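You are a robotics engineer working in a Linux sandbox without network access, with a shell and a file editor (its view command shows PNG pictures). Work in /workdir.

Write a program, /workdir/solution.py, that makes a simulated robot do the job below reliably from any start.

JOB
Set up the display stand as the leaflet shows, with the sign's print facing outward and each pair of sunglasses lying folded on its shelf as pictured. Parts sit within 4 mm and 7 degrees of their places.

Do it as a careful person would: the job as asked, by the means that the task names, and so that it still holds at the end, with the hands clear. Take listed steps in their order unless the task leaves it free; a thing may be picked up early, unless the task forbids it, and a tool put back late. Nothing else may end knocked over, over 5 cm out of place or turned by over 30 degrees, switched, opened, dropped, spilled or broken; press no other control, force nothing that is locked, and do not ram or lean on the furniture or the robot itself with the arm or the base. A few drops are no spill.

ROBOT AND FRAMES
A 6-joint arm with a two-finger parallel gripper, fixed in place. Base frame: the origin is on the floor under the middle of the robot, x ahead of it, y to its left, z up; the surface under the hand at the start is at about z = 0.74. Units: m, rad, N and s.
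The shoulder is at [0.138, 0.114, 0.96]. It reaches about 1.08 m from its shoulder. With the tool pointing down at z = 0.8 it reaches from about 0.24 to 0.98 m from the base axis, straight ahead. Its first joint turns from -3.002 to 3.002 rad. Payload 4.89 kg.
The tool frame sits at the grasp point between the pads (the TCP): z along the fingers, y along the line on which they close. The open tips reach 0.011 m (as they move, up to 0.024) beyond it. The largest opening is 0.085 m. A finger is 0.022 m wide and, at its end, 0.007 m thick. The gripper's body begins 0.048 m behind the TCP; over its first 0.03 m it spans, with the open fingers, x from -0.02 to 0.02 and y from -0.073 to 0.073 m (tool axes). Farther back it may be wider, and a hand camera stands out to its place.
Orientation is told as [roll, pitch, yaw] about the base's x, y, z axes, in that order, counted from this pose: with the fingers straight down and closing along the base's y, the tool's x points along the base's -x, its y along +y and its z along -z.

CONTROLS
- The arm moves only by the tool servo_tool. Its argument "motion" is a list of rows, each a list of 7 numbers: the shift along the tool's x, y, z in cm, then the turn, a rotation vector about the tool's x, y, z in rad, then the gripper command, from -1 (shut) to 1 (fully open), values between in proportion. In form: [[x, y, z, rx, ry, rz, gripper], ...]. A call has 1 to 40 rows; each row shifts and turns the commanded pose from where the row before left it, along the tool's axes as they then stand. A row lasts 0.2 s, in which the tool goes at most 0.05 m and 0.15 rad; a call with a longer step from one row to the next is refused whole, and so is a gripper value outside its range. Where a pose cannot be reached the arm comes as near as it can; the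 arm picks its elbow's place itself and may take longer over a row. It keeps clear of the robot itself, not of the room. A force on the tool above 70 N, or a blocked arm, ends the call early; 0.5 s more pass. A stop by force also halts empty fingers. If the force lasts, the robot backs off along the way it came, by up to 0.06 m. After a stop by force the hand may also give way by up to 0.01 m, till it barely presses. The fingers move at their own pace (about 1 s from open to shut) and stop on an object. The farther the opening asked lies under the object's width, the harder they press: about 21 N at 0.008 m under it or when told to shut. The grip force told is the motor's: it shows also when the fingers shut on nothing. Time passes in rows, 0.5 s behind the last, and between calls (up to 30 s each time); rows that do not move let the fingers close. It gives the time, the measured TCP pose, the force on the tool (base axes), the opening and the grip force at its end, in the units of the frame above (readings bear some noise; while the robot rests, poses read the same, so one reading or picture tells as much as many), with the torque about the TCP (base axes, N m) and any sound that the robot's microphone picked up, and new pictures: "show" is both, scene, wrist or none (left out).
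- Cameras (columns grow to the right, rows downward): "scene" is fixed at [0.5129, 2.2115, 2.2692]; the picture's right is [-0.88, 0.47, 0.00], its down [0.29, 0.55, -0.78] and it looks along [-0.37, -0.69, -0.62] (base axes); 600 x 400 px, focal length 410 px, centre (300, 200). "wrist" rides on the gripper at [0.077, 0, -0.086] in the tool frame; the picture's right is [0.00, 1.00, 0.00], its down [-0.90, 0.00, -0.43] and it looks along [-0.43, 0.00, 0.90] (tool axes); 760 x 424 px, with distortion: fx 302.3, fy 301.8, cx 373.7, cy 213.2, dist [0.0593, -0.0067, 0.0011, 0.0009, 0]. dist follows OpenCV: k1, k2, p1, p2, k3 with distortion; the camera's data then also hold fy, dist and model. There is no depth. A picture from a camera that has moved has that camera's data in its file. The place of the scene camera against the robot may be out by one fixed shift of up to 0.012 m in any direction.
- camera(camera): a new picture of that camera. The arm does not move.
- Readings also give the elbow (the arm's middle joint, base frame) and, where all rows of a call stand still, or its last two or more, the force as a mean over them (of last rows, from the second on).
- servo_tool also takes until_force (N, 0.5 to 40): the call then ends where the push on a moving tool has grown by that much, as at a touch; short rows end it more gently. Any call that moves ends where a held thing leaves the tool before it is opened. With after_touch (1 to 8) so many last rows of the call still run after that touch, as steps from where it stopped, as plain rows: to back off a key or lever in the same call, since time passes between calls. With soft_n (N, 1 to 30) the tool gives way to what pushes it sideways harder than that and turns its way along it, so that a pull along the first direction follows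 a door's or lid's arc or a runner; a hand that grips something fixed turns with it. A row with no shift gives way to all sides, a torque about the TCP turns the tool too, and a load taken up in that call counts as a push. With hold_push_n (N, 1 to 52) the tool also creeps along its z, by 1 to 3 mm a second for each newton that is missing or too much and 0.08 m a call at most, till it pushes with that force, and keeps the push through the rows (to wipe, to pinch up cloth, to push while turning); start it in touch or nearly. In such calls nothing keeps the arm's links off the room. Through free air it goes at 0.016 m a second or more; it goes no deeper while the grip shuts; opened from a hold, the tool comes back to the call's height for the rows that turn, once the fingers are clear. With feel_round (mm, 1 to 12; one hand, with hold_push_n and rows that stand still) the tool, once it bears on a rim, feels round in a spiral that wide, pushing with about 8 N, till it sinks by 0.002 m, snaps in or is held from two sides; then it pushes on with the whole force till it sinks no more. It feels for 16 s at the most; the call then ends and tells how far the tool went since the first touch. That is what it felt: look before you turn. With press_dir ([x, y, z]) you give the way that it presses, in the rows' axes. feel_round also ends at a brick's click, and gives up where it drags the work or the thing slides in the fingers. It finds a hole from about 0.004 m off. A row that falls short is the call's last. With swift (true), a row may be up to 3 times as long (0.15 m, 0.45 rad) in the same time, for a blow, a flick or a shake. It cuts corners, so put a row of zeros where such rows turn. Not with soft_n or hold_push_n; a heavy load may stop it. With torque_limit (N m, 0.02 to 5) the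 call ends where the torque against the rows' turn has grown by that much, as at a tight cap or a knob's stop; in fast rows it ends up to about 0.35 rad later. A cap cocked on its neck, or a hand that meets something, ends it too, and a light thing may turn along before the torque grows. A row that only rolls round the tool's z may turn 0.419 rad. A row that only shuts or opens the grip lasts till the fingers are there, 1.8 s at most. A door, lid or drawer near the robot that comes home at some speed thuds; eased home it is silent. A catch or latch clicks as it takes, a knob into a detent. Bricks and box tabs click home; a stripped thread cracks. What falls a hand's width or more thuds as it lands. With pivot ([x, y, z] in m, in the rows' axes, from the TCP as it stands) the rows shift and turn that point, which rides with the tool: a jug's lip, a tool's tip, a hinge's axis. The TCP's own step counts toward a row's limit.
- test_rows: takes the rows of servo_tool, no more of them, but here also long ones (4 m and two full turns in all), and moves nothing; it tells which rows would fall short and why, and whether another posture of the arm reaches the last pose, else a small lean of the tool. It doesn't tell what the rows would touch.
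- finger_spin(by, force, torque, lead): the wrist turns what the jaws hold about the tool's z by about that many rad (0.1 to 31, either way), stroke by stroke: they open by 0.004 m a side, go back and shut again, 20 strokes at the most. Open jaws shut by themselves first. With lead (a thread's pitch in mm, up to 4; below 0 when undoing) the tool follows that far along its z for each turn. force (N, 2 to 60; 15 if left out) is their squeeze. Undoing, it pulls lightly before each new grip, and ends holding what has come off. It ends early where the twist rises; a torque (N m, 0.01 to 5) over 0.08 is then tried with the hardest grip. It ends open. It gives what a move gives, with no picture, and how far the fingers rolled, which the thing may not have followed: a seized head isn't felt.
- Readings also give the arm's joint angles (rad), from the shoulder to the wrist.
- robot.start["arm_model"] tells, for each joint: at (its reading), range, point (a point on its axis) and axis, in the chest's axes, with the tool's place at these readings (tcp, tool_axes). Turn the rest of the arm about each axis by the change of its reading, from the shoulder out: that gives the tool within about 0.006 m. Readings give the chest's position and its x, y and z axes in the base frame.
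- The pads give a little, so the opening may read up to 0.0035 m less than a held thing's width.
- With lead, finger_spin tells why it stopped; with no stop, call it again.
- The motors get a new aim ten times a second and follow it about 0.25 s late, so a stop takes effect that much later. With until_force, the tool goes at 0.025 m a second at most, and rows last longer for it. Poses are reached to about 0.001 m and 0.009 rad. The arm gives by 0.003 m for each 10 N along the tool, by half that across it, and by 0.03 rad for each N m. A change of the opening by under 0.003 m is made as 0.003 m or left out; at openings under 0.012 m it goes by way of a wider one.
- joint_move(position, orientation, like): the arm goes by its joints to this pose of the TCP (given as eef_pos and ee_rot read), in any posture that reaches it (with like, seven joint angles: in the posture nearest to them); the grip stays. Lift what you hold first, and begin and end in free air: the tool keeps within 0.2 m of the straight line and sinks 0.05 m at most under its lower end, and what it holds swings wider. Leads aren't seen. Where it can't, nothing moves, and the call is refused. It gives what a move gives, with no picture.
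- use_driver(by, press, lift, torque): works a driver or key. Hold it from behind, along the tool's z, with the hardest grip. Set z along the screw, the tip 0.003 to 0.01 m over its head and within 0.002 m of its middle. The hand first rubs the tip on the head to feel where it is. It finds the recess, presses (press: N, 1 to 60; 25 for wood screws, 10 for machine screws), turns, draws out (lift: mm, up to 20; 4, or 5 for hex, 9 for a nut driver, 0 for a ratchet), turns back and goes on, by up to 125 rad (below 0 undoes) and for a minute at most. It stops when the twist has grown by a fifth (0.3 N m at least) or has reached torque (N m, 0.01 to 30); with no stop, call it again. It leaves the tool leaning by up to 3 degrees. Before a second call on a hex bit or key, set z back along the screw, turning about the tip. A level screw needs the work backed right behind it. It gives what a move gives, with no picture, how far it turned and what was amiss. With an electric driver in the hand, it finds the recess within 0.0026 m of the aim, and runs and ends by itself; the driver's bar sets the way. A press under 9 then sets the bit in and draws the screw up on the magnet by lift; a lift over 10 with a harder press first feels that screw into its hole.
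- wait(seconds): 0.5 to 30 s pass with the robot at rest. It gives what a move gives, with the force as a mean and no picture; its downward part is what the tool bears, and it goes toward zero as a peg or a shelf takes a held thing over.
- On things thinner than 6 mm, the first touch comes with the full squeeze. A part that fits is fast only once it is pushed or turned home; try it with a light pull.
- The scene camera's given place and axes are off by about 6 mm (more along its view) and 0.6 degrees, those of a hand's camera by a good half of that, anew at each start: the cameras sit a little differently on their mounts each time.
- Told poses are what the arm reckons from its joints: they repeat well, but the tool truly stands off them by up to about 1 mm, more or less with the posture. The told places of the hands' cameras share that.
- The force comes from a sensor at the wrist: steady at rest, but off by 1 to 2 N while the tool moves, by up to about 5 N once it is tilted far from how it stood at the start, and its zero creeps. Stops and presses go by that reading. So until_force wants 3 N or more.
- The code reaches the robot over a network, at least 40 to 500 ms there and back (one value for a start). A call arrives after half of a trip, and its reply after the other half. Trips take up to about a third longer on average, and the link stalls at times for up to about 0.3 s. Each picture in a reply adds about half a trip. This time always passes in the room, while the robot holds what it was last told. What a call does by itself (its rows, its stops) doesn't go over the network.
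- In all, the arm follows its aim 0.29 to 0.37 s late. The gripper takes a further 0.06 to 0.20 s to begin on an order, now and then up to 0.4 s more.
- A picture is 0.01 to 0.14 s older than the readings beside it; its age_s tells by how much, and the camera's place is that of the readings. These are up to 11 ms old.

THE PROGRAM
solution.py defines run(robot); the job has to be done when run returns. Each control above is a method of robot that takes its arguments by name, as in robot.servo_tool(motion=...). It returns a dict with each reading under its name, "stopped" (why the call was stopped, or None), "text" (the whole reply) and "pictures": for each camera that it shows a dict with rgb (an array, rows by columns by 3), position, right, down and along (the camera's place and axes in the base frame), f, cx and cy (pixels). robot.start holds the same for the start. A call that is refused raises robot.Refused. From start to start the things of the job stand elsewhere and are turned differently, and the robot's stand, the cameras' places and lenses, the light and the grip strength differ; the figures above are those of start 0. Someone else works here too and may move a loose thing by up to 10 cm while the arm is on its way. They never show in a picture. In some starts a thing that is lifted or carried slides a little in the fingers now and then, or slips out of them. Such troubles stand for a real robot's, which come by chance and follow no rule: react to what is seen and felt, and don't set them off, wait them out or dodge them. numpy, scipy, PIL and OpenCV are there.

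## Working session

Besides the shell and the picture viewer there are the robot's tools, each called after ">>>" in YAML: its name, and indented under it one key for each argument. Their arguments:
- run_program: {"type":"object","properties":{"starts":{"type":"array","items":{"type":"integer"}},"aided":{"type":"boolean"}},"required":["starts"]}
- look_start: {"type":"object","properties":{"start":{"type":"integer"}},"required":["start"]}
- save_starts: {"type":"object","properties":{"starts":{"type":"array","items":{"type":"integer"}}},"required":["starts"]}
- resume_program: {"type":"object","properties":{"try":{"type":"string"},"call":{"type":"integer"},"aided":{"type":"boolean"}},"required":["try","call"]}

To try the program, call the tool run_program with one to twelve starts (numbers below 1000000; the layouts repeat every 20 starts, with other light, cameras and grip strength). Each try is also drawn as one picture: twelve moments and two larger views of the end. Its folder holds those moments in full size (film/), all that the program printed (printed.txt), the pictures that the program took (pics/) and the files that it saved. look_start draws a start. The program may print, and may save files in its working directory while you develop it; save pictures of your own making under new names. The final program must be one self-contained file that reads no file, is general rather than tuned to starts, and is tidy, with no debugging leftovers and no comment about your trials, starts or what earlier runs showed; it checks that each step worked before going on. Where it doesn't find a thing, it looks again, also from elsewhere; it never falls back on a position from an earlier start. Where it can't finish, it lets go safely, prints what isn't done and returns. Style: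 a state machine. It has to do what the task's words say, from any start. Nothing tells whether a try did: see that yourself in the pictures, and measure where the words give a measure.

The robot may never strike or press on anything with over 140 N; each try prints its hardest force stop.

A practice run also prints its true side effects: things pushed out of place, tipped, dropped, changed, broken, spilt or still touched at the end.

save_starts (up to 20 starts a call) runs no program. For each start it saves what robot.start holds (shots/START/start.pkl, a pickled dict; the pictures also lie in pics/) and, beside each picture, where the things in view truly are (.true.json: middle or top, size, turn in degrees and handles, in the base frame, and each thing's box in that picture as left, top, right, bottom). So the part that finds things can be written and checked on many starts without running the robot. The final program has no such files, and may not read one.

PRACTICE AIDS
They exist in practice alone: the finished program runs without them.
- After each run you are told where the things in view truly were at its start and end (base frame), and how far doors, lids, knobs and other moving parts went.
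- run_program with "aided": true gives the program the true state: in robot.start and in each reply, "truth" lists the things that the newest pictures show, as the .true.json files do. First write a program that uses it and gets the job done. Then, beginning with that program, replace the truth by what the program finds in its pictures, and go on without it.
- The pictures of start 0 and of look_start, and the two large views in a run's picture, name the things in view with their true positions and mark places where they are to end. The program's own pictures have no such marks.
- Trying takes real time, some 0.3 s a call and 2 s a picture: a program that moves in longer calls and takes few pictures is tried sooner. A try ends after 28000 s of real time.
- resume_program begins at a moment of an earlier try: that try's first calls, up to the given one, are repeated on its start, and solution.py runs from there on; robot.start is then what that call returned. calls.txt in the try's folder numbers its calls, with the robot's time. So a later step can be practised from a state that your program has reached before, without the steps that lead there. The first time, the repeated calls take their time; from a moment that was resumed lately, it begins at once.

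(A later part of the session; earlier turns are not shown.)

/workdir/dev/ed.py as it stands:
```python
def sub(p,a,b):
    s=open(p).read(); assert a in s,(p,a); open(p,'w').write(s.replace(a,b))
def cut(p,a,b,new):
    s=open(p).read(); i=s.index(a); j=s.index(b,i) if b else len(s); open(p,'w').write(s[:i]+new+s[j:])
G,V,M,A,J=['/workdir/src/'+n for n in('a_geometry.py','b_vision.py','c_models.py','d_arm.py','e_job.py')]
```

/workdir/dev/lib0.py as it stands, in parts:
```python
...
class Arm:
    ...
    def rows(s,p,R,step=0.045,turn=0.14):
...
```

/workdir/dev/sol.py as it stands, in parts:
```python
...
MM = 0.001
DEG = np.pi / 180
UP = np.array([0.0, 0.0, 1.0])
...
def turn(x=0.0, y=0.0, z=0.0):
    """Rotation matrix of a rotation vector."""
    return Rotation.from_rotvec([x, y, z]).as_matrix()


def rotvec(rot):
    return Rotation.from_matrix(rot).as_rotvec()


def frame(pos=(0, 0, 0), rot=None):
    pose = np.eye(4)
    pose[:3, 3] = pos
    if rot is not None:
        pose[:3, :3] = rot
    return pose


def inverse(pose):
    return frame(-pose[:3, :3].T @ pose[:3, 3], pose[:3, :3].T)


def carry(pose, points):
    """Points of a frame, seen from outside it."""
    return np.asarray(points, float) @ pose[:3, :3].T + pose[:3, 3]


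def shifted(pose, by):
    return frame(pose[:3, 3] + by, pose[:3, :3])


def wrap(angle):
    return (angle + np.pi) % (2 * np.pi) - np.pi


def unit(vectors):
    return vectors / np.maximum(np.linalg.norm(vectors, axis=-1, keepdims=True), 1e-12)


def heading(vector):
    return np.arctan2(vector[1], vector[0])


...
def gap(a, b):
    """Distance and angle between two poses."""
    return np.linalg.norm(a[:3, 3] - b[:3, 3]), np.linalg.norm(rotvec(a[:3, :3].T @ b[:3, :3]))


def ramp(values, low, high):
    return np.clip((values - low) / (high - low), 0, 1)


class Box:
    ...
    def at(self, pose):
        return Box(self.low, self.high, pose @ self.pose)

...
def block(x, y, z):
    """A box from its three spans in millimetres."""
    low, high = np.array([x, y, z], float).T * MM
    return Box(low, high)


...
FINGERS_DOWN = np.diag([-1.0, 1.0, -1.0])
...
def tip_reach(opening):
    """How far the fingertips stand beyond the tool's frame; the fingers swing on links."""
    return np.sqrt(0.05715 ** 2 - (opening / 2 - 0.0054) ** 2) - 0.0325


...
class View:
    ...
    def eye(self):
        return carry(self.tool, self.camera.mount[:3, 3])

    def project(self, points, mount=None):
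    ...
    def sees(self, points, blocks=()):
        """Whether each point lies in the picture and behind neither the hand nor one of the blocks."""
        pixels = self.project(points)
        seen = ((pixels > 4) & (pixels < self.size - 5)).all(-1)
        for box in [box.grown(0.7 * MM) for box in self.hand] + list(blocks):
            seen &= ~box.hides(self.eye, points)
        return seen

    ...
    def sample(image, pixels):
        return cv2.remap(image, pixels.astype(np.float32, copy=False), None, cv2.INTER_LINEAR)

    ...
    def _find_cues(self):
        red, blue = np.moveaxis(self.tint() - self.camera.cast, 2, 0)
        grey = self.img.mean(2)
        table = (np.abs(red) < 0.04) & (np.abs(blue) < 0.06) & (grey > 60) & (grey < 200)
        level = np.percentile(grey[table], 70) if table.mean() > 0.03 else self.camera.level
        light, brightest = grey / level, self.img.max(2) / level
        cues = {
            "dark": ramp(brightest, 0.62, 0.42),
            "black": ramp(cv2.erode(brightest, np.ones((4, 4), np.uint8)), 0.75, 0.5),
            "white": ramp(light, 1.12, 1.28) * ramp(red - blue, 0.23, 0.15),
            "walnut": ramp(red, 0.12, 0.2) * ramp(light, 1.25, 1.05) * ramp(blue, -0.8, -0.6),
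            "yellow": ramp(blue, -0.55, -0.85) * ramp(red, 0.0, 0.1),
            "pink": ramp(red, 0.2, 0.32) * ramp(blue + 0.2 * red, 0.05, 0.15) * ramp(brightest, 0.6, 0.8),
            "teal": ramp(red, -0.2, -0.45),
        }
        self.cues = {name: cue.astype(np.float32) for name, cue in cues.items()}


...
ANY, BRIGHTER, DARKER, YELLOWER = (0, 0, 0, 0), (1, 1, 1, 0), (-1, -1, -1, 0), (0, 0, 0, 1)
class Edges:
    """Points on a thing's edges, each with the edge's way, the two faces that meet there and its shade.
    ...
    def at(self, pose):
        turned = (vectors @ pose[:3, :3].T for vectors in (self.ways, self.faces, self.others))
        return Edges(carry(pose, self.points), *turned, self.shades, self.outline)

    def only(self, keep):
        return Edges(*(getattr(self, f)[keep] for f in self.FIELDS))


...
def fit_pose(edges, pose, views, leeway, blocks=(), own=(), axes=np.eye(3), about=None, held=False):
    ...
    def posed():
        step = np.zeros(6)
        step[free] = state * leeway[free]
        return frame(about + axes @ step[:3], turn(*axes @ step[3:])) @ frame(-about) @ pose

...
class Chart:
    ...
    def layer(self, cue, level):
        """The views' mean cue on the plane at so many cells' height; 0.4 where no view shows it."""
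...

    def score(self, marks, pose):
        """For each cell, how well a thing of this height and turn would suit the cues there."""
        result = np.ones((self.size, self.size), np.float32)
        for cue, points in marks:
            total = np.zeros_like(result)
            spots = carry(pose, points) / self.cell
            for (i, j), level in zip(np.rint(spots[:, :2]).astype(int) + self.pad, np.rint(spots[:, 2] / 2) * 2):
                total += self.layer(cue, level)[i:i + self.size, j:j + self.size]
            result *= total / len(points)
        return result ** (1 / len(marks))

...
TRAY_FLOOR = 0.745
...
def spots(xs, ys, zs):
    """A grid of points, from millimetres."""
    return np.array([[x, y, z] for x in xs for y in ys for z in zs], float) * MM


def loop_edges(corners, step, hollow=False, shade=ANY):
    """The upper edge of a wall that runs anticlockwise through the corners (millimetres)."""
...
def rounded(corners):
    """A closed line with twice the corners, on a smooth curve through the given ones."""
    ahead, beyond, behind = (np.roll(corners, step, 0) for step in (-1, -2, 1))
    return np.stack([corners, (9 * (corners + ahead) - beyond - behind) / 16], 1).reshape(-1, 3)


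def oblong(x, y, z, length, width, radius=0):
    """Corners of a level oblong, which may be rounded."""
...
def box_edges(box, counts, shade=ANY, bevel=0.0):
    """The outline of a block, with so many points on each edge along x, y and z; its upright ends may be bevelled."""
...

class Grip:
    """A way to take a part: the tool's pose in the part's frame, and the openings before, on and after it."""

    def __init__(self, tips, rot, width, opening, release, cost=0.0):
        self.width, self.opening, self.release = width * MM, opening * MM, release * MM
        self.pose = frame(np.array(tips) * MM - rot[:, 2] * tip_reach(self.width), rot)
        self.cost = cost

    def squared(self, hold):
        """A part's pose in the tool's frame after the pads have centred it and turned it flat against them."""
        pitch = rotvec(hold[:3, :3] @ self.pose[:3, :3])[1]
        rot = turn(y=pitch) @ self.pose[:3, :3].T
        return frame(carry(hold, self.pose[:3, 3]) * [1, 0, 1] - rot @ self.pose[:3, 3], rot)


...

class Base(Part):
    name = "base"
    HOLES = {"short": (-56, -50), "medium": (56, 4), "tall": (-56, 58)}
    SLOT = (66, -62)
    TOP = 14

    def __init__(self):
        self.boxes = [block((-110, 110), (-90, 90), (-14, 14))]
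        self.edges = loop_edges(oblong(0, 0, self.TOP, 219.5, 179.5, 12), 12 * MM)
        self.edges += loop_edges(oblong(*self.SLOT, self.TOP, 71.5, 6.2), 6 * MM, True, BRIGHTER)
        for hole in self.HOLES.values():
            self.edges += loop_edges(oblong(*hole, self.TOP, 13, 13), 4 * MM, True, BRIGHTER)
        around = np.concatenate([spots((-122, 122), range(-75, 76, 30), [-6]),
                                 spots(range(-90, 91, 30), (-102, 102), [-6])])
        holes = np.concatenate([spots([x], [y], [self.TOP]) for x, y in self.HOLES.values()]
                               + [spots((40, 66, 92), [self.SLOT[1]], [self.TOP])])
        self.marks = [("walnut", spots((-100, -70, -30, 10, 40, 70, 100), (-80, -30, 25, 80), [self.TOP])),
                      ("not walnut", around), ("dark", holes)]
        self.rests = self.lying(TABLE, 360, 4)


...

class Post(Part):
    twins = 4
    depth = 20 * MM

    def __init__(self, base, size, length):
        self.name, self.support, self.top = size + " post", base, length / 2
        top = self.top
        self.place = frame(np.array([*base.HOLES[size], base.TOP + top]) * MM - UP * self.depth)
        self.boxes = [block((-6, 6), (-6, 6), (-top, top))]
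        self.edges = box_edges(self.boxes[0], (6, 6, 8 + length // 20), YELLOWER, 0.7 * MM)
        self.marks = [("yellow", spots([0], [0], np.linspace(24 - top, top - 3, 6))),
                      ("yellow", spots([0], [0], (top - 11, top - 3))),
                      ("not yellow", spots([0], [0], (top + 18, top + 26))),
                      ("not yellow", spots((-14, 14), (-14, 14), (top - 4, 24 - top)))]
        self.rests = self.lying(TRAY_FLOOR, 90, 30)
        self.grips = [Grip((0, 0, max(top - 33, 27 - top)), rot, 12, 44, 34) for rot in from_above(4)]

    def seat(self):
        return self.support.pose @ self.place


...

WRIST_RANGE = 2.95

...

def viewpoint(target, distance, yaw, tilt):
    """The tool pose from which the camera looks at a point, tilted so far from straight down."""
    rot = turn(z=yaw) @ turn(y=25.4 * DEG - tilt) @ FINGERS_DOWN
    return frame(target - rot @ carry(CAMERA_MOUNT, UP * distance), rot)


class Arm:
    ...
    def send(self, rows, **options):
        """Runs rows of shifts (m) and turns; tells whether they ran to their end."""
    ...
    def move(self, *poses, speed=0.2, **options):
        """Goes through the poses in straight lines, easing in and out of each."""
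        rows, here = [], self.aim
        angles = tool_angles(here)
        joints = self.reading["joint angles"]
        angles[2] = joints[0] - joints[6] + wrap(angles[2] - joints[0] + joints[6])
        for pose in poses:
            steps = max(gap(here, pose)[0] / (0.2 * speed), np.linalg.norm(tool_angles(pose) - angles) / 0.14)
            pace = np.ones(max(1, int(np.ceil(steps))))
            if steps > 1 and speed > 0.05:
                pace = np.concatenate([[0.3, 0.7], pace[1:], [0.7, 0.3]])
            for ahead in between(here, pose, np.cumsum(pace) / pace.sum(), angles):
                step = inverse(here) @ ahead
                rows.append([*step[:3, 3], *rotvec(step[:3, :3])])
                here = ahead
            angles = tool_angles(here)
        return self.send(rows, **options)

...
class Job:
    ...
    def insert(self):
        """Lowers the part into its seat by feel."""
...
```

View /workdir/dev/a.png

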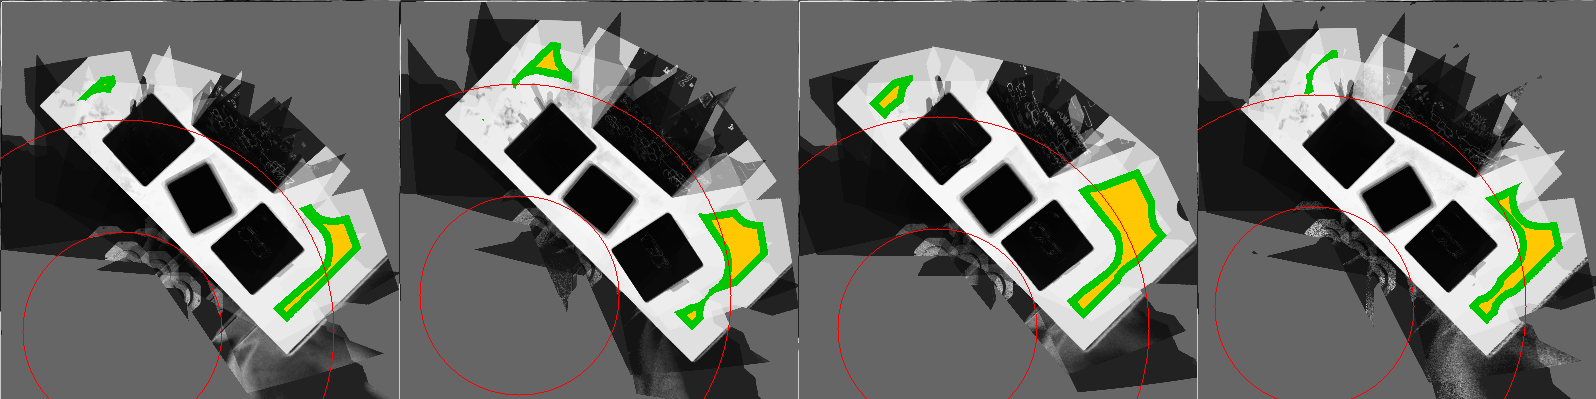

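```bash
cd /workdir && cp -r src src_v015 && python3 - <<'E'
import sys;sys.path.insert(0,'dev')
from ed import *
# ---- geometry
sub(G,'''def wrap(angle):''','''def swung(pose, point, spin):
    """A pose turned about a point by a rotation vector."""
    return frame(point, turn(*spin)) @ frame(-point) @ pose


def wrap(angle):''')
# ---- vision
sub(V,'''            "teal": ramp(red, -0.2, -0.45),
        }
''','''            "teal": ramp(red, -0.2, -0.45),
        }
        cues["table"] = ramp(np.hypot(red, blue), 0.12, 0.07) * ramp(grey, 35, 55) * (1 - cues["white"])
''')
sub(V,'''        return frame(about + axes @ step[:3], turn(*axes @ step[3:])) @ frame(-about) @ pose''',
'''        return shifted(swung(pose, about, axes @ step[3:]), axes @ step[:3])''')
sub(V,'''    def score(self, marks, pose):''','''    def clearings(self, height):
        """Places on the bare table, and how far it is bare round each."""
        bare = self.layer("table", round(height / self.cell)) > 0.65
        room = cv2.distanceTransform(bare.astype(np.uint8), cv2.DIST_L2, 5)[::4, ::4] * self.cell
        i, j = np.nonzero(room)
        return np.stack([self.xs[4 * i], self.ys[4 * j], np.full(len(i), height)], 1), room[i, j]

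    def score(self, marks, pose):''')
# ---- arm
cut(A,'WRIST_RANGE = 2.95','def viewpoint','''SHOULDER = np.array([0.06, 0.0, 0.96])
WRIST_RANGE = 2.95
FULL_STRETCH = 0.81


def posture(pose):
    """The first and the last joint's angle at a tool pose, and how far upper arm and forearm stretch for it."""
    wrist = carry(pose, -UP * 0.242) - SHOULDER
    pan = heading(wrist) - np.arcsin(min(1.0, 0.134 / np.hypot(*wrist[:2])))
    side = np.array([-np.sin(pan), np.cos(pan), 0])
    link = unit(np.cross(pose[:3, 2], side))
    return pan, np.arctan2(pose[:3, 1] @ link, -pose[:3, 0] @ link), np.linalg.norm(wrist - 0.134 * side - 0.1 * link)


def within_reach(pose):
    """The pose, drawn in towards the robot as far as needed."""
    while posture(pose)[2] > FULL_STRETCH - 0.01:
        pose = shifted(pose, -0.01 * unit(pose[:3, 3] * [1, 1, 0]))
    return pose


def tool_angles(pose):
    """Roll, pitch and yaw of a tool pose, the yaw counted on the side that the wrist can reach."""
    angles = Rotation.from_matrix(pose[:3, :3] @ FINGERS_DOWN).as_euler("xyz")
    pan, twist, _ = posture(pose)
    angles[2] = pan - twist + wrap(angles[2] - pan + twist)
    return angles


def between(start, end, shares):
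    """Tool poses at these shares of the straight way from one pose to another."""
    first, last = tool_angles(start), tool_angles(end)
    return [frame(start[:3, 3] + (end - start)[:3, 3] * share,
                  Rotation.from_euler("xyz", first + (last - first) * share).as_matrix() @ FINGERS_DOWN)
            for share in shares]


''')
cut(A,'''        rows, here = [], self.aim
''','''        return self.send(rows, **options)''','''        rows, here = [], self.aim
        for pose in poses:
            eighths = between(here, pose, np.linspace(0, 1, 9))
            distance, angle = 8 * np.max([gap(a, b) for a, b in zip(eighths, eighths[1:])], 0)
            steps = max(distance / (0.2 * speed), angle / 0.14)
            pace = np.ones(max(1, int(np.ceil(steps))))
            if steps > 1 and speed > 0.05:
                pace = np.concatenate([[0.3, 0.7], pace[1:], [0.7, 0.3]])
            for ahead in between(here, pose, np.cumsum(pace) / pace.sum()):
                step = inverse(here) @ ahead
                rows.append([*step[:3, 3], *rotvec(step[:3, :3])])
                here = ahead
''')
# ---- models
cut(M,'class Grip:','class Base(Part):','''def bar_edges(start, end, width, thickness, shade):
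    """The long sides of a flat bar between two points (millimetres)."""
    way = unit(np.subtract(end, start))
    across = unit(np.cross(UP, way))
    bar = block((0, np.linalg.norm(np.subtract(end, start))), (-width / 2, width / 2), (-thickness / 2, thickness / 2))
    pose = frame(np.array(start) * MM, np.stack([way, across, np.cross(way, across)], 1))
    return box_edges(bar, (round(bar.high[0] / (8 * MM)), 0, 0), shade).at(pose)


class Grip:
    """A way to take a part: the tool's pose in the part's frame, and the openings before, on and after it.

    A grip on a fallen part does not lead to the seat: the part is set down on the table, with the roll at which it
    lands. One with a pivot lands on that far edge first, and is then laid over it like a page.
    """

    def __init__(self, tips, rot, openings, cost=0.0, lands=None, pivot=None):
        self.opening, self.width, self.release = np.array(openings) * MM
        self.tips = np.array(tips) * MM
        self.pose = frame(self.tips - rot[:, 2] * tip_reach(self.width), rot)
        self.cost, self.lands, self.pivot = cost, lands, pivot

    def squared(self, hold):
        """A part's pose in the tool's frame after the pads have centred it and turned it flat against them."""
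        pitch = rotvec(hold[:3, :3] @ self.pose[:3, :3])[1]
        rot = turn(y=pitch) @ self.pose[:3, :3].T
        return frame(carry(hold, self.pose[:3, 3]) * [1, 0, 1] - rot @ self.pose[:3, 3], rot)


def from_above(count):
    return [turn(z=2 * np.pi * i / count) @ FINGERS_DOWN for i in range(count)]


def aslant(corner, up, side, tilt=50):
    """Fingertips and axes of a hand that leans to one side, camera uppermost, with its pads' lowest corner there."""
    x, z = np.array([[np.sin(tilt * DEG), -np.cos(tilt * DEG)], [-np.cos(tilt * DEG), -np.sin(tilt * DEG)]]) @ [up, side]
    return np.add(corner, 11 * x), np.stack([x, np.cross(z, x), z], 1)


class Fall:
    """A way in which a part may come to lie, rolled about its x. Without grips it has to be tipped over."""

    def __init__(self, roll, marks, edges, play, grips=()):
        self.lean = turn(x=roll * DEG)
        self.marks, self.edges, self.play, self.grips = marks, edges, play, grips


class Part:
    """A thing on the table. Its frame lies in its middle, with z up as it stands in the display.

    It rides with its holder, which is the hand, the base, or None while it lies loose. Twins counts the turns about
    z that leave it the same, and depth is how far it sinks into its seat. Marks are the cues to search for, and
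    rests the poses in which it is laid out. Play is how far a loose one may lie off the pose found, in its own
    axes, and slack how far a held one may lie off its grip, in the tool's (millimetres and degrees).
    """

    twins = 1
    depth = 0
    lean = np.eye(3)
    play = (4, 4, 2, 0, 0, 8)
    slack = (0.6, 0.5, 0.6, 0.5, 0.6, 0.6)
    falls = ()
    support = tray = holder = local = None

    @property
    def pose(self):
        return self.local if self.holder is None else self.holder.pose @ self.local

    def put(self, pose, holder=None):
        self.holder, self.local = holder, pose if holder is None else inverse(holder.pose) @ pose

    def solids(self):
        return [] if self.local is None else [box.at(self.pose) for box in self.boxes]

    def heights(self, pose):
        """The heights of its lowest and highest corners in this pose."""
        corners = np.concatenate([carry(pose, box.corners()) for box in self.boxes])
        return corners[:, 2].min(), corners[:, 2].max()

    def alike(self, pose):
        """The poses in which the part looks as it does in this one."""
        return [pose @ frame(rot=turn(z=2 * np.pi * i / self.twins)) for i in range(self.twins)]

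    def way(self, pose):
        """The marks, edges, play and grips for this pose: the part's own while it is upright, else a fall's."""
        return max([self, *self.falls], key=lambda way: pose[2, :3] @ way.lean[2])

    def lying(self, floor, span, step, lean=np.eye(3)):
        """Its poses on a floor, at some lean and turned about the vertical in steps (degrees)."""
        height = floor - self.heights(frame(rot=lean))[0]
        return [frame(UP * height, turn(z=angle * DEG) @ lean) for angle in np.arange(0, span, step)]

    def corrected(self, pose, views):
        """The pose, with what the outline alone leaves open."""
        return pose


''')
cut(M,'class Post(Part):',None,'''class Tray(Part):
    """Its frame lies on the table under its middle; fittings are the blocks that stand in it."""

    def __init__(self, fittings):
        self.edges = box_edges(block((-125, 125), (-135, 135), (0, 11)), (25, 27, 0), YELLOWER)
        rims = [block((121 * side, 125 * side), (-135, 135), (0, 11)) for side in (1, -1)]
        rims += [block((-125, 125), (131 * side, 135 * side), (0, 11)) for side in (1, -1)]
        self.boxes = [block((-125, 125), (-135, 135), (0, 5))] + rims + fittings


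class PostTray(Tray):
    name = "post tray"
    HOLDERS = {"short": (-95, -83), "medium": (-95, 0), "tall": (-95, 83)}

    def __init__(self):
        holders = [block((x - 12, x + 12), (y - 12, y + 12), (5, 23)) for x, y in self.HOLDERS.values()]
        rails = [block((x - 3, x + 3), (y - 15, y + 15), (5, 20)) for x in (-25, 85) for y in (-83, 0, 83)]
        super().__init__(holders + rails)


class SampleTray(Tray):
    name = "sample tray"
    HOLDER = (95, 0)

    def __init__(self):
        super().__init__([block((87, 103), (-40, 40), (5, 19))])


class Post(Part):
    twins = 4
    depth = 20 * MM

    def __init__(self, base, tray, size, length):
        self.name, self.support, self.tray, self.top = size + " post", base, tray, length / 2
        top = self.top
        self.place = frame(np.array([*base.HOLES[size], base.TOP + top]) * MM - UP * self.depth)
        self.home = frame(np.array([*tray.HOLDERS[size], 5 + top]) * MM)
        self.boxes = [block((-6, 6), (-6, 6), (-top, top))]
        outline = box_edges(self.boxes[0], (6, 6, 8 + length // 20), YELLOWER, 0.7 * MM)
        self.edges = outline.only(outline.points[:, 2] < (top - 1) * MM)
        self.edges += loop_edges(oblong(0, 0, top - 0.3, 11.4, 11.4), 3 * MM)
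        self.marks = [("yellow", spots([0], [0], np.linspace(24 - top, top - 3, 6))),
                      ("yellow", spots([0], [0], (top - 11, top - 3))),
                      ("not yellow", spots([0], [0], (top + 18, top + 26))),
                      ("not yellow", spots((-14, 14), (-14, 14), (top - 4, 24 - top)))]
        self.rests = self.lying(TRAY_FLOOR, 90, 30)
        openings = 44, 12, 34
        self.grips = [Grip((0, 0, max(top - 33, 27 - top)), rot, openings) for rot in from_above(4)]
        marks = [("yellow", spots([0], [3], np.linspace(3 - top, top - 3, 8))),
                 ("yellow", spots([0], [3], (4 - top, top - 4))),
                 ("not yellow", spots([0], [0], (-top - 10, top + 10))),
                 ("not yellow", spots((-16, 16), [0], (5 - top, 0, top - 5)))]
        grips = [Grip(*aslant((0, -4.5, 0), (0, 1, 0), UP * end, tilt), (opening, 12, 34), cost + (opening < 30), roll)
                 for end, upright in ((1, 0), (-1, 180)) for opening in (34, 24)
                 for tilt, cost, roll in ((50, 0, upright), (0, 5, 90))]
        self.falls = [Fall(90, marks, box_edges(self.boxes[0], (4, 4, 8 + length // 10), YELLOWER), (4, 4, 4, 6, 6, 0), grips)]

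    def seat(self):
        return self.support.pose @ self.place


class Sign(Part):
    """The print is on the upper half of the face towards -y."""

    name = "sign"
    twins_in_tray = 2
    depth = 20 * MM
    slack = (0.8, 0.5, 0.6, 0.5, 1, 1.5)

    def __init__(self, base, tray):
        self.support, self.tray = base, tray
        self.place = frame(np.array([*base.SLOT, base.TOP + 31]) * MM - UP * self.depth)
        self.home = frame(np.array([*tray.HOLDER, 36]) * MM, turn(z=np.pi / 2))
        self.boxes = [block((-35, 35), (-2.5, 2.5), (-31, 31))]
        self.edges = box_edges(self.boxes[0], (14, 2, 14), DARKER)
        face = spots((-28, -14, 0, 14, 28), [0], (-10, 2, 14, 26))
        self.marks = [("black", face), ("black", face), ("not black", spots((-47, 47), [0], (-10, 10, 28))),
                      ("not black", spots((-25, 0, 25), (-30, 30), (-10, 28)))]
        self.rests = self.lying(TRAY_FLOOR, 180, 7.5)
        openings = 85, 70, 82
        self.grips = [Grip((0, 0, 1), turn(z=side * np.pi / 2) @ FINGERS_DOWN, openings, cost)
                      for side, cost in ((1, 0), (-1, 1))]
        marks = [("black", spots((-30, -15, 0, 15, 30), [0], (-26, -13, 0, 13, 26))),
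                 ("not black", np.concatenate([spots((-42, 42), [0], (-24, 0, 24)), spots((-28, 0, 28), [0], (-38, 38))]))]
        self.falls = [Fall(180, [(cue, -points) for cue, points in self.marks], self.edges, self.play,
                           [Grip(*aslant((0, -9, 9), -UP, (0, -1, 0)), openings, 0, -90)])]
        for side, ends in ((-1, ((1, 0),)), (1, ((1, 0), (-1, 180)))):
            grips = [Grip(*aslant((0, -side, 0), (0, side, 0), UP * end, tilt), (82, 70, 82), cost, roll)
                     for end, upright in ends for tilt, cost, roll in ((50, 0, upright), (0, 5, 90 * side))]
            self.falls.append(Fall(90 * side, marks, self.edges, (4, 3, 4, 4, 8, 4), grips))

    def seat(self):
        return self.support.pose @ self.place

    def corrected(self, pose, views):
        """The pose, or that half turn of it which has the print where the views show brighter lines."""
        poses = [pose @ frame(rot=np.diag(signs)) for signs in ((1, 1, 1), (-1, -1, 1), (-1, 1, -1), (1, -1, -1))]
        votes = [0.1 * way[2, 2] for way in poses]
        for number, way in enumerate(poses):
            lines = [carry(way, spots(range(-26, 27, 2), [-2.5], rows)) for rows in ((27, 17, 15), (-5, -8, -11))]
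            for view in views:
                seen = view.sees(lines[0], view.load) & view.sees(lines[1], view.load)
                if unit(view.eye - way[:3, 3]) @ way[:3, 1] < -0.2 and seen.mean() > 0.3:
                    ink, blank = (view.sample(view.layers, view.project(line[seen])[None])[..., :3].mean()
                                  for line in lines)
                    votes[number] += np.clip(np.log((ink + 6) / (blank + 6)) - 0.25, -0.25, 0.5)
        return poses[int(np.argmax(votes))]


class Shelf(Part):
    twins = 2
    depth = 14 * MM
    play = (4, 4, 3, 5, 3, 8)

    def __init__(self, post):
        self.name, self.support = "shelf for the " + post.name, post
        self.boxes = [block((-79, 79), (-24, 24), (4, 11)), block((-9, 9), (-9, 9), (-11, 4))]
        self.edges = box_edges(self.boxes[0], (18, 12, 1), BRIGHTER)
        self.marks = [("white", spots((-70, -45, -15, 15, 45, 70), (-16, 0, 16), [11])),
                      ("not white", spots((-88, 88), (-16, 0, 16), [11])),
                      ("not white", spots(range(-70, 71, 28), (-33, 33), [11]))]
        self.rests = self.lying(TRAY_FLOOR, 180, 4)
        self.grips = [Grip((x, 0, z), rot, (opening, 48, 62), abs(x) / 30 + cost)
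                      for rot in from_above(2) for x in (0, -20, 20, -40, 40)
                      for z, opening, cost in ((-3, 66, 0), (-3, 57, 0.3), (2, 56, 0.8), (5.5, 56, 1.1))]
        grips = [Grip(*aslant((58 * end, 0, 9.8), -UP, (end, 0, 0)), (62, 48, 66), 0, 0, (-79 * end, 0, 4)) for end in (1, -1)]
        grips += [Grip(*aslant((x, 0, 9.8), -UP, (end, 0, 0), 0), (58, 48, 62), 5, 180) for end in (1, -1) for x in (-35, 35)]
        self.falls = [Fall(roll, self.marks, self.edges, self.play, grips if roll == 180 else ()) for roll in (45, -45, 180)]

    def seat(self):
        post = self.support
        return frame(carry(post.pose, UP * (post.top - 4) * MM), post.support.pose[:3, :3])


class Glasses(Part):
    """Folded, lenses up, the brow towards +y. A model is the outline of one lens, the height of the middle over the
    floor with lenses up and with lenses down, and the bend and the width of an arm."""

    SLIM = ([[63.0, 1.0, 0.4], [63.4, 9.1, 2.8], [57.9, 16.0, 5.8], [45.8, 18.2, 7.4], [36.0, 18.3, 8.6],
             [26.7, 17.1, 8.4], [16.8, 14.4, 8.0], [10.3, 8.5, 6.2], [10.7, 1.0, 3.9], [13.8, -5.5, 2.0],
             [17.9, -11.9, -0.1], [25.4, -17.1, -2.2], [36.0, -18.1, -3.0], [46.9, -17.5, -3.8],
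             [58.0, -14.6, -4.2], [62.3, -6.8, -2.2]], 18, 4.6, (31, 9.5), 6.5)
    BOLD = ([[59.5, 1.0, 2.3], [60.2, 8.2, 4.2], [56.3, 14.5, 6.9], [45.1, 16.3, 9.3], [36.0, 16.5, 10.6],
             [27.3, 15.9, 10.8], [17.8, 13.9, 10.7], [9.9, 8.6, 8.9], [9.2, 1.0, 6.6], [12.4, -5.9, 4.2],
             [16.4, -13.0, 2.0], [24.3, -18.7, -0.2], [36.0, -18.9, -0.3], [47.6, -18.5, -2.2],
             [55.8, -13.2, -1.6], [58.2, -5.6, 0.5]], 20, 6.5, (35, 6.5), 8)
    SHADES = {"yellow": (0.55, 0.35, -0.75, 0), "teal": (-0.8, 0.45, 0.45, 0), "pink": (0.85, -0.5, -0.05, 0)}
    FORWARD = 4.4
    RAKE = 19
    play = (4, 4, 3, 4, 3, 8)
    slack = (1.5, 1.5, 1.5, 3, 3, 2)

    def __init__(self, shelf, colour, model):
        lens, self.below, front, bend, width = model
        self.name, self.support, shade = colour + " sunglasses", shelf, self.SHADES[colour]
        self.boxes = [block((-72, 72), (-20, 20), (-self.below, -5.5)),
                      block((-72, 72), (-21, 21), (-3, front)).at(frame(rot=turn(x=self.RAKE * DEG)))]
        lens = rounded(np.array(lens))
        left, right = (loop_edges(outline, 10 * MM, True, shade) for outline in (lens, (lens * [-1, 1, 1])[::-1]))
        self.edges = lenses = left + right
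        rim = (lenses.points - lenses.others * 1.5 * MM)[::4]
        self.marks = [(colour, np.concatenate([rim, spots((-68, 68), [13], [0]), spots([0], [7], [8])])),
                      ("dark", (lenses.points + lenses.others * 7 * MM)[::4]),
                      ("not " + colour, spots((-36, 36), [0], [4]))]
        self.rests = self.lying(TRAY_FLOOR, 360, 5)
        self.grips = [Grip((x, 0, z - self.below), rot, (60, 41, 56), float(x * rot[0, 0] < 0) + cost)
                      for x in (-36, 36) for rot in from_above(2) for z, cost in ((7, 0), (15, 4))]

        backs = Edges(lenses.points - UP * 3 * MM, lenses.ways, -UP, lenses.others, shade)
        edges, arms = lenses + backs.only(backs.points[:, 1] < 5 * MM), []
        for side, height in ((1, 1), (-1, 6)):
            corners = np.array([[69, 15, 9 + height / 3], [-bend[0], bend[1], height], [-66, -11, 2]]) * [side, 1, 1]
            corners -= UP * self.below
            for start, end in zip(corners, corners[1:]):
                edges += bar_edges(start, end, width, 3, shade)
                arms.append(np.linspace(start, end, 4) * MM)
        marks = [(colour, np.concatenate(arms)), (colour, rim),
                 ("not " + colour, np.concatenate([spots((-84, 84), [0], [-5]), spots((-45, 0, 45), (-30, 30), (-26, 16))]))]
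        self.falls = [Fall(roll, marks, edges, (4, 4, 4, 10, 5, 5)) for roll in (65, -97)]
        up = turn(x=(180 - self.RAKE) * DEG)[2]
        grips = [Grip(*aslant(up * (1 - front) + (x * end, 0, 0), up, (end, 0, 0), tilt), (58, 43, 60), cost, roll, pivot)
                 for end in (1, -1)
                 for x, tilt, cost, roll, pivot in ((45, 50, 0, self.RAKE * -1, (-72 * end, 0, -12)),
                                                    (47, 0, 5, 180 - self.RAKE, None), (-25, 0, 5, 180 - self.RAKE, None))]
        self.falls.append(Fall(180 - self.RAKE, marks, edges, self.play, grips))

    def seat(self):
        level = frame(self.support.pose[:3, 3], self.support.seat()[:3, :3])
        return level @ frame(np.array([0, -self.FORWARD, 8 + self.below]) * MM)
''')
E
```

```text
(no output)
```

```bash
cd /workdir && wc -l src/* && cat src/a_geometry.py
```

```text
  151 src/a_geometry.py
  372 src/b_vision.py
  374 src/c_models.py
  110 src/d_arm.py
  549 src/e_job.py
 1556 total
"""Sets up the sunglasses display stand as its leaflet shows."""
import cv2
import numpy as np
from scipy.optimize import least_squares
from scipy.spatial.transform import Rotation

MM = 0.001
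DEG = np.pi / 180
UP = np.array([0.0, 0.0, 1.0])


# ---------------------------------------------------------------- geometry

def turn(x=0.0, y=0.0, z=0.0):
    """Rotation matrix of a rotation vector."""
    return Rotation.from_rotvec([x, y, z]).as_matrix()


def rotvec(rot):
    return Rotation.from_matrix(rot).as_rotvec()


def frame(pos=(0, 0, 0), rot=None):
    pose = np.eye(4)
    pose[:3, 3] = pos
    if rot is not None:
        pose[:3, :3] = rot
    return pose


def inverse(pose):
    return frame(-pose[:3, :3].T @ pose[:3, 3], pose[:3, :3].T)


def carry(pose, points):
    """Points of a frame, seen from outside it."""
    return np.asarray(points, float) @ pose[:3, :3].T + pose[:3, 3]


def shifted(pose, by):
    return frame(pose[:3, 3] + by, pose[:3, :3])


def swung(pose, point, spin):
    """A pose turned about a point by a rotation vector."""
    return frame(point, turn(*spin)) @ frame(-point) @ pose


def wrap(angle):
    return (angle + np.pi) % (2 * np.pi) - np.pi


def unit(vectors):
    return vectors / np.maximum(np.linalg.norm(vectors, axis=-1, keepdims=True), 1e-12)


def heading(vector):
    return np.arctan2(vector[1], vector[0])


def slant(pose):
    """The angle by which a frame's z leans from the vertical."""
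    return np.arccos(np.clip(pose[2, 2], -1, 1))


def gap(a, b):
    """Distance and angle between two poses."""
    return np.linalg.norm(a[:3, 3] - b[:3, 3]), np.linalg.norm(rotvec(a[:3, :3].T @ b[:3, :3]))


def ramp(values, low, high):
    return np.clip((values - low) / (high - low), 0, 1)


class Box:
    """A block between two corners, given in the axes of a pose."""

    def __init__(self, low, high, pose=None):
        self.low, self.high = np.minimum(low, high).astype(float), np.maximum(low, high).astype(float)
        self.pose = np.eye(4) if pose is None else pose

    def at(self, pose):
        return Box(self.low, self.high, pose @ self.pose)

    def grown(self, by):
        return Box(self.low - by, self.high + by, self.pose)

    def corners(self):
        picks = np.array([[i & 1, i >> 1 & 1, i >> 2] for i in range(8)])
        return carry(self.pose, self.low + picks * (self.high - self.low))

    def skin(self, step):
        """Points on the faces."""
        counts = np.ceil((self.high - self.low) / step).astype(int) + 1
        index = np.indices(counts).reshape(3, -1).T
        index = index[((index == 0) | (index == counts - 1)).any(1)]
        return carry(self.pose, self.low + index / (counts - 1) * (self.high - self.low))

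    def distance(self, points):
        """Distance of points from the block, below zero inside it."""
        local = carry(inverse(self.pose), points)
        out = np.maximum(self.low - local, local - self.high)
        return np.linalg.norm(np.maximum(out, 0), axis=-1) + np.minimum(out.max(-1), 0)

    def hides(self, eye, points):
        """Whether the block stands between the eye and each point."""
        back = inverse(self.pose)
        start = carry(back, eye)
        way = carry(back, points) - start
        way[np.abs(way) < 1e-9] = 1e-9
        a, b = (self.low - start) / way, (self.high - start) / way
        enter, leave = np.minimum(a, b).max(-1), np.maximum(a, b).min(-1)
        return (enter < leave) & (enter < 1) & (leave > 0)


def block(x, y, z):
    """A box from its three spans in millimetres."""
    low, high = np.array([x, y, z], float).T * MM
    return Box(low, high)


# ---------------------------------------------------------------- the hand

MAX_OPENING = 0.085
FINGERS_DOWN = np.diag([-1.0, 1.0, -1.0])
CAMERA_MOUNT = frame([0.0768, 0, -0.086], turn(y=-25.43 * DEG) @ turn(z=np.pi / 2))


def tool_pose(reply):
    return frame(reply["eef_pos"], Rotation.from_euler("xyz", reply["ee_rot"]).as_matrix() @ FINGERS_DOWN)


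def tip_reach(opening):
    """How far the fingertips stand beyond the tool's frame; the fingers swing on links."""
    return np.sqrt(0.05715 ** 2 - (opening / 2 - 0.0054) ** 2) - 0.0325


def finger_boxes(opening):
    """Pads, finger backs and links, in the tool's frame."""
    tip, pad = tip_reach(opening) / MM, opening / 2 / MM
    boxes = []
    for side in (1, -1):
        boxes += [block((-11, 11), (side * pad, side * (pad + 8)), (tip - 38, tip)),
                  block((-8, 8), (side * pad, side * (pad + 15)), (tip - 38, tip - 7)),
                  block((-15, 15), (side * (pad + 1), side * (pad + 24)), (tip - 52, tip - 30)),
                  block((-20, 20), (side * max(pad - 8, 3), side * max(pad + 28, 48)), (-48, tip - 42))]
    return boxes


BODY_BOXES = [block((-20, 20), (-73, 73), (-78, -48)), block((-42, 42), (-73, 73), (-150, -78)),
              block((40, 105), (-50, 50), (-135, -70)), block((-50, 50), (-50, 50), (-280, -150))]
```

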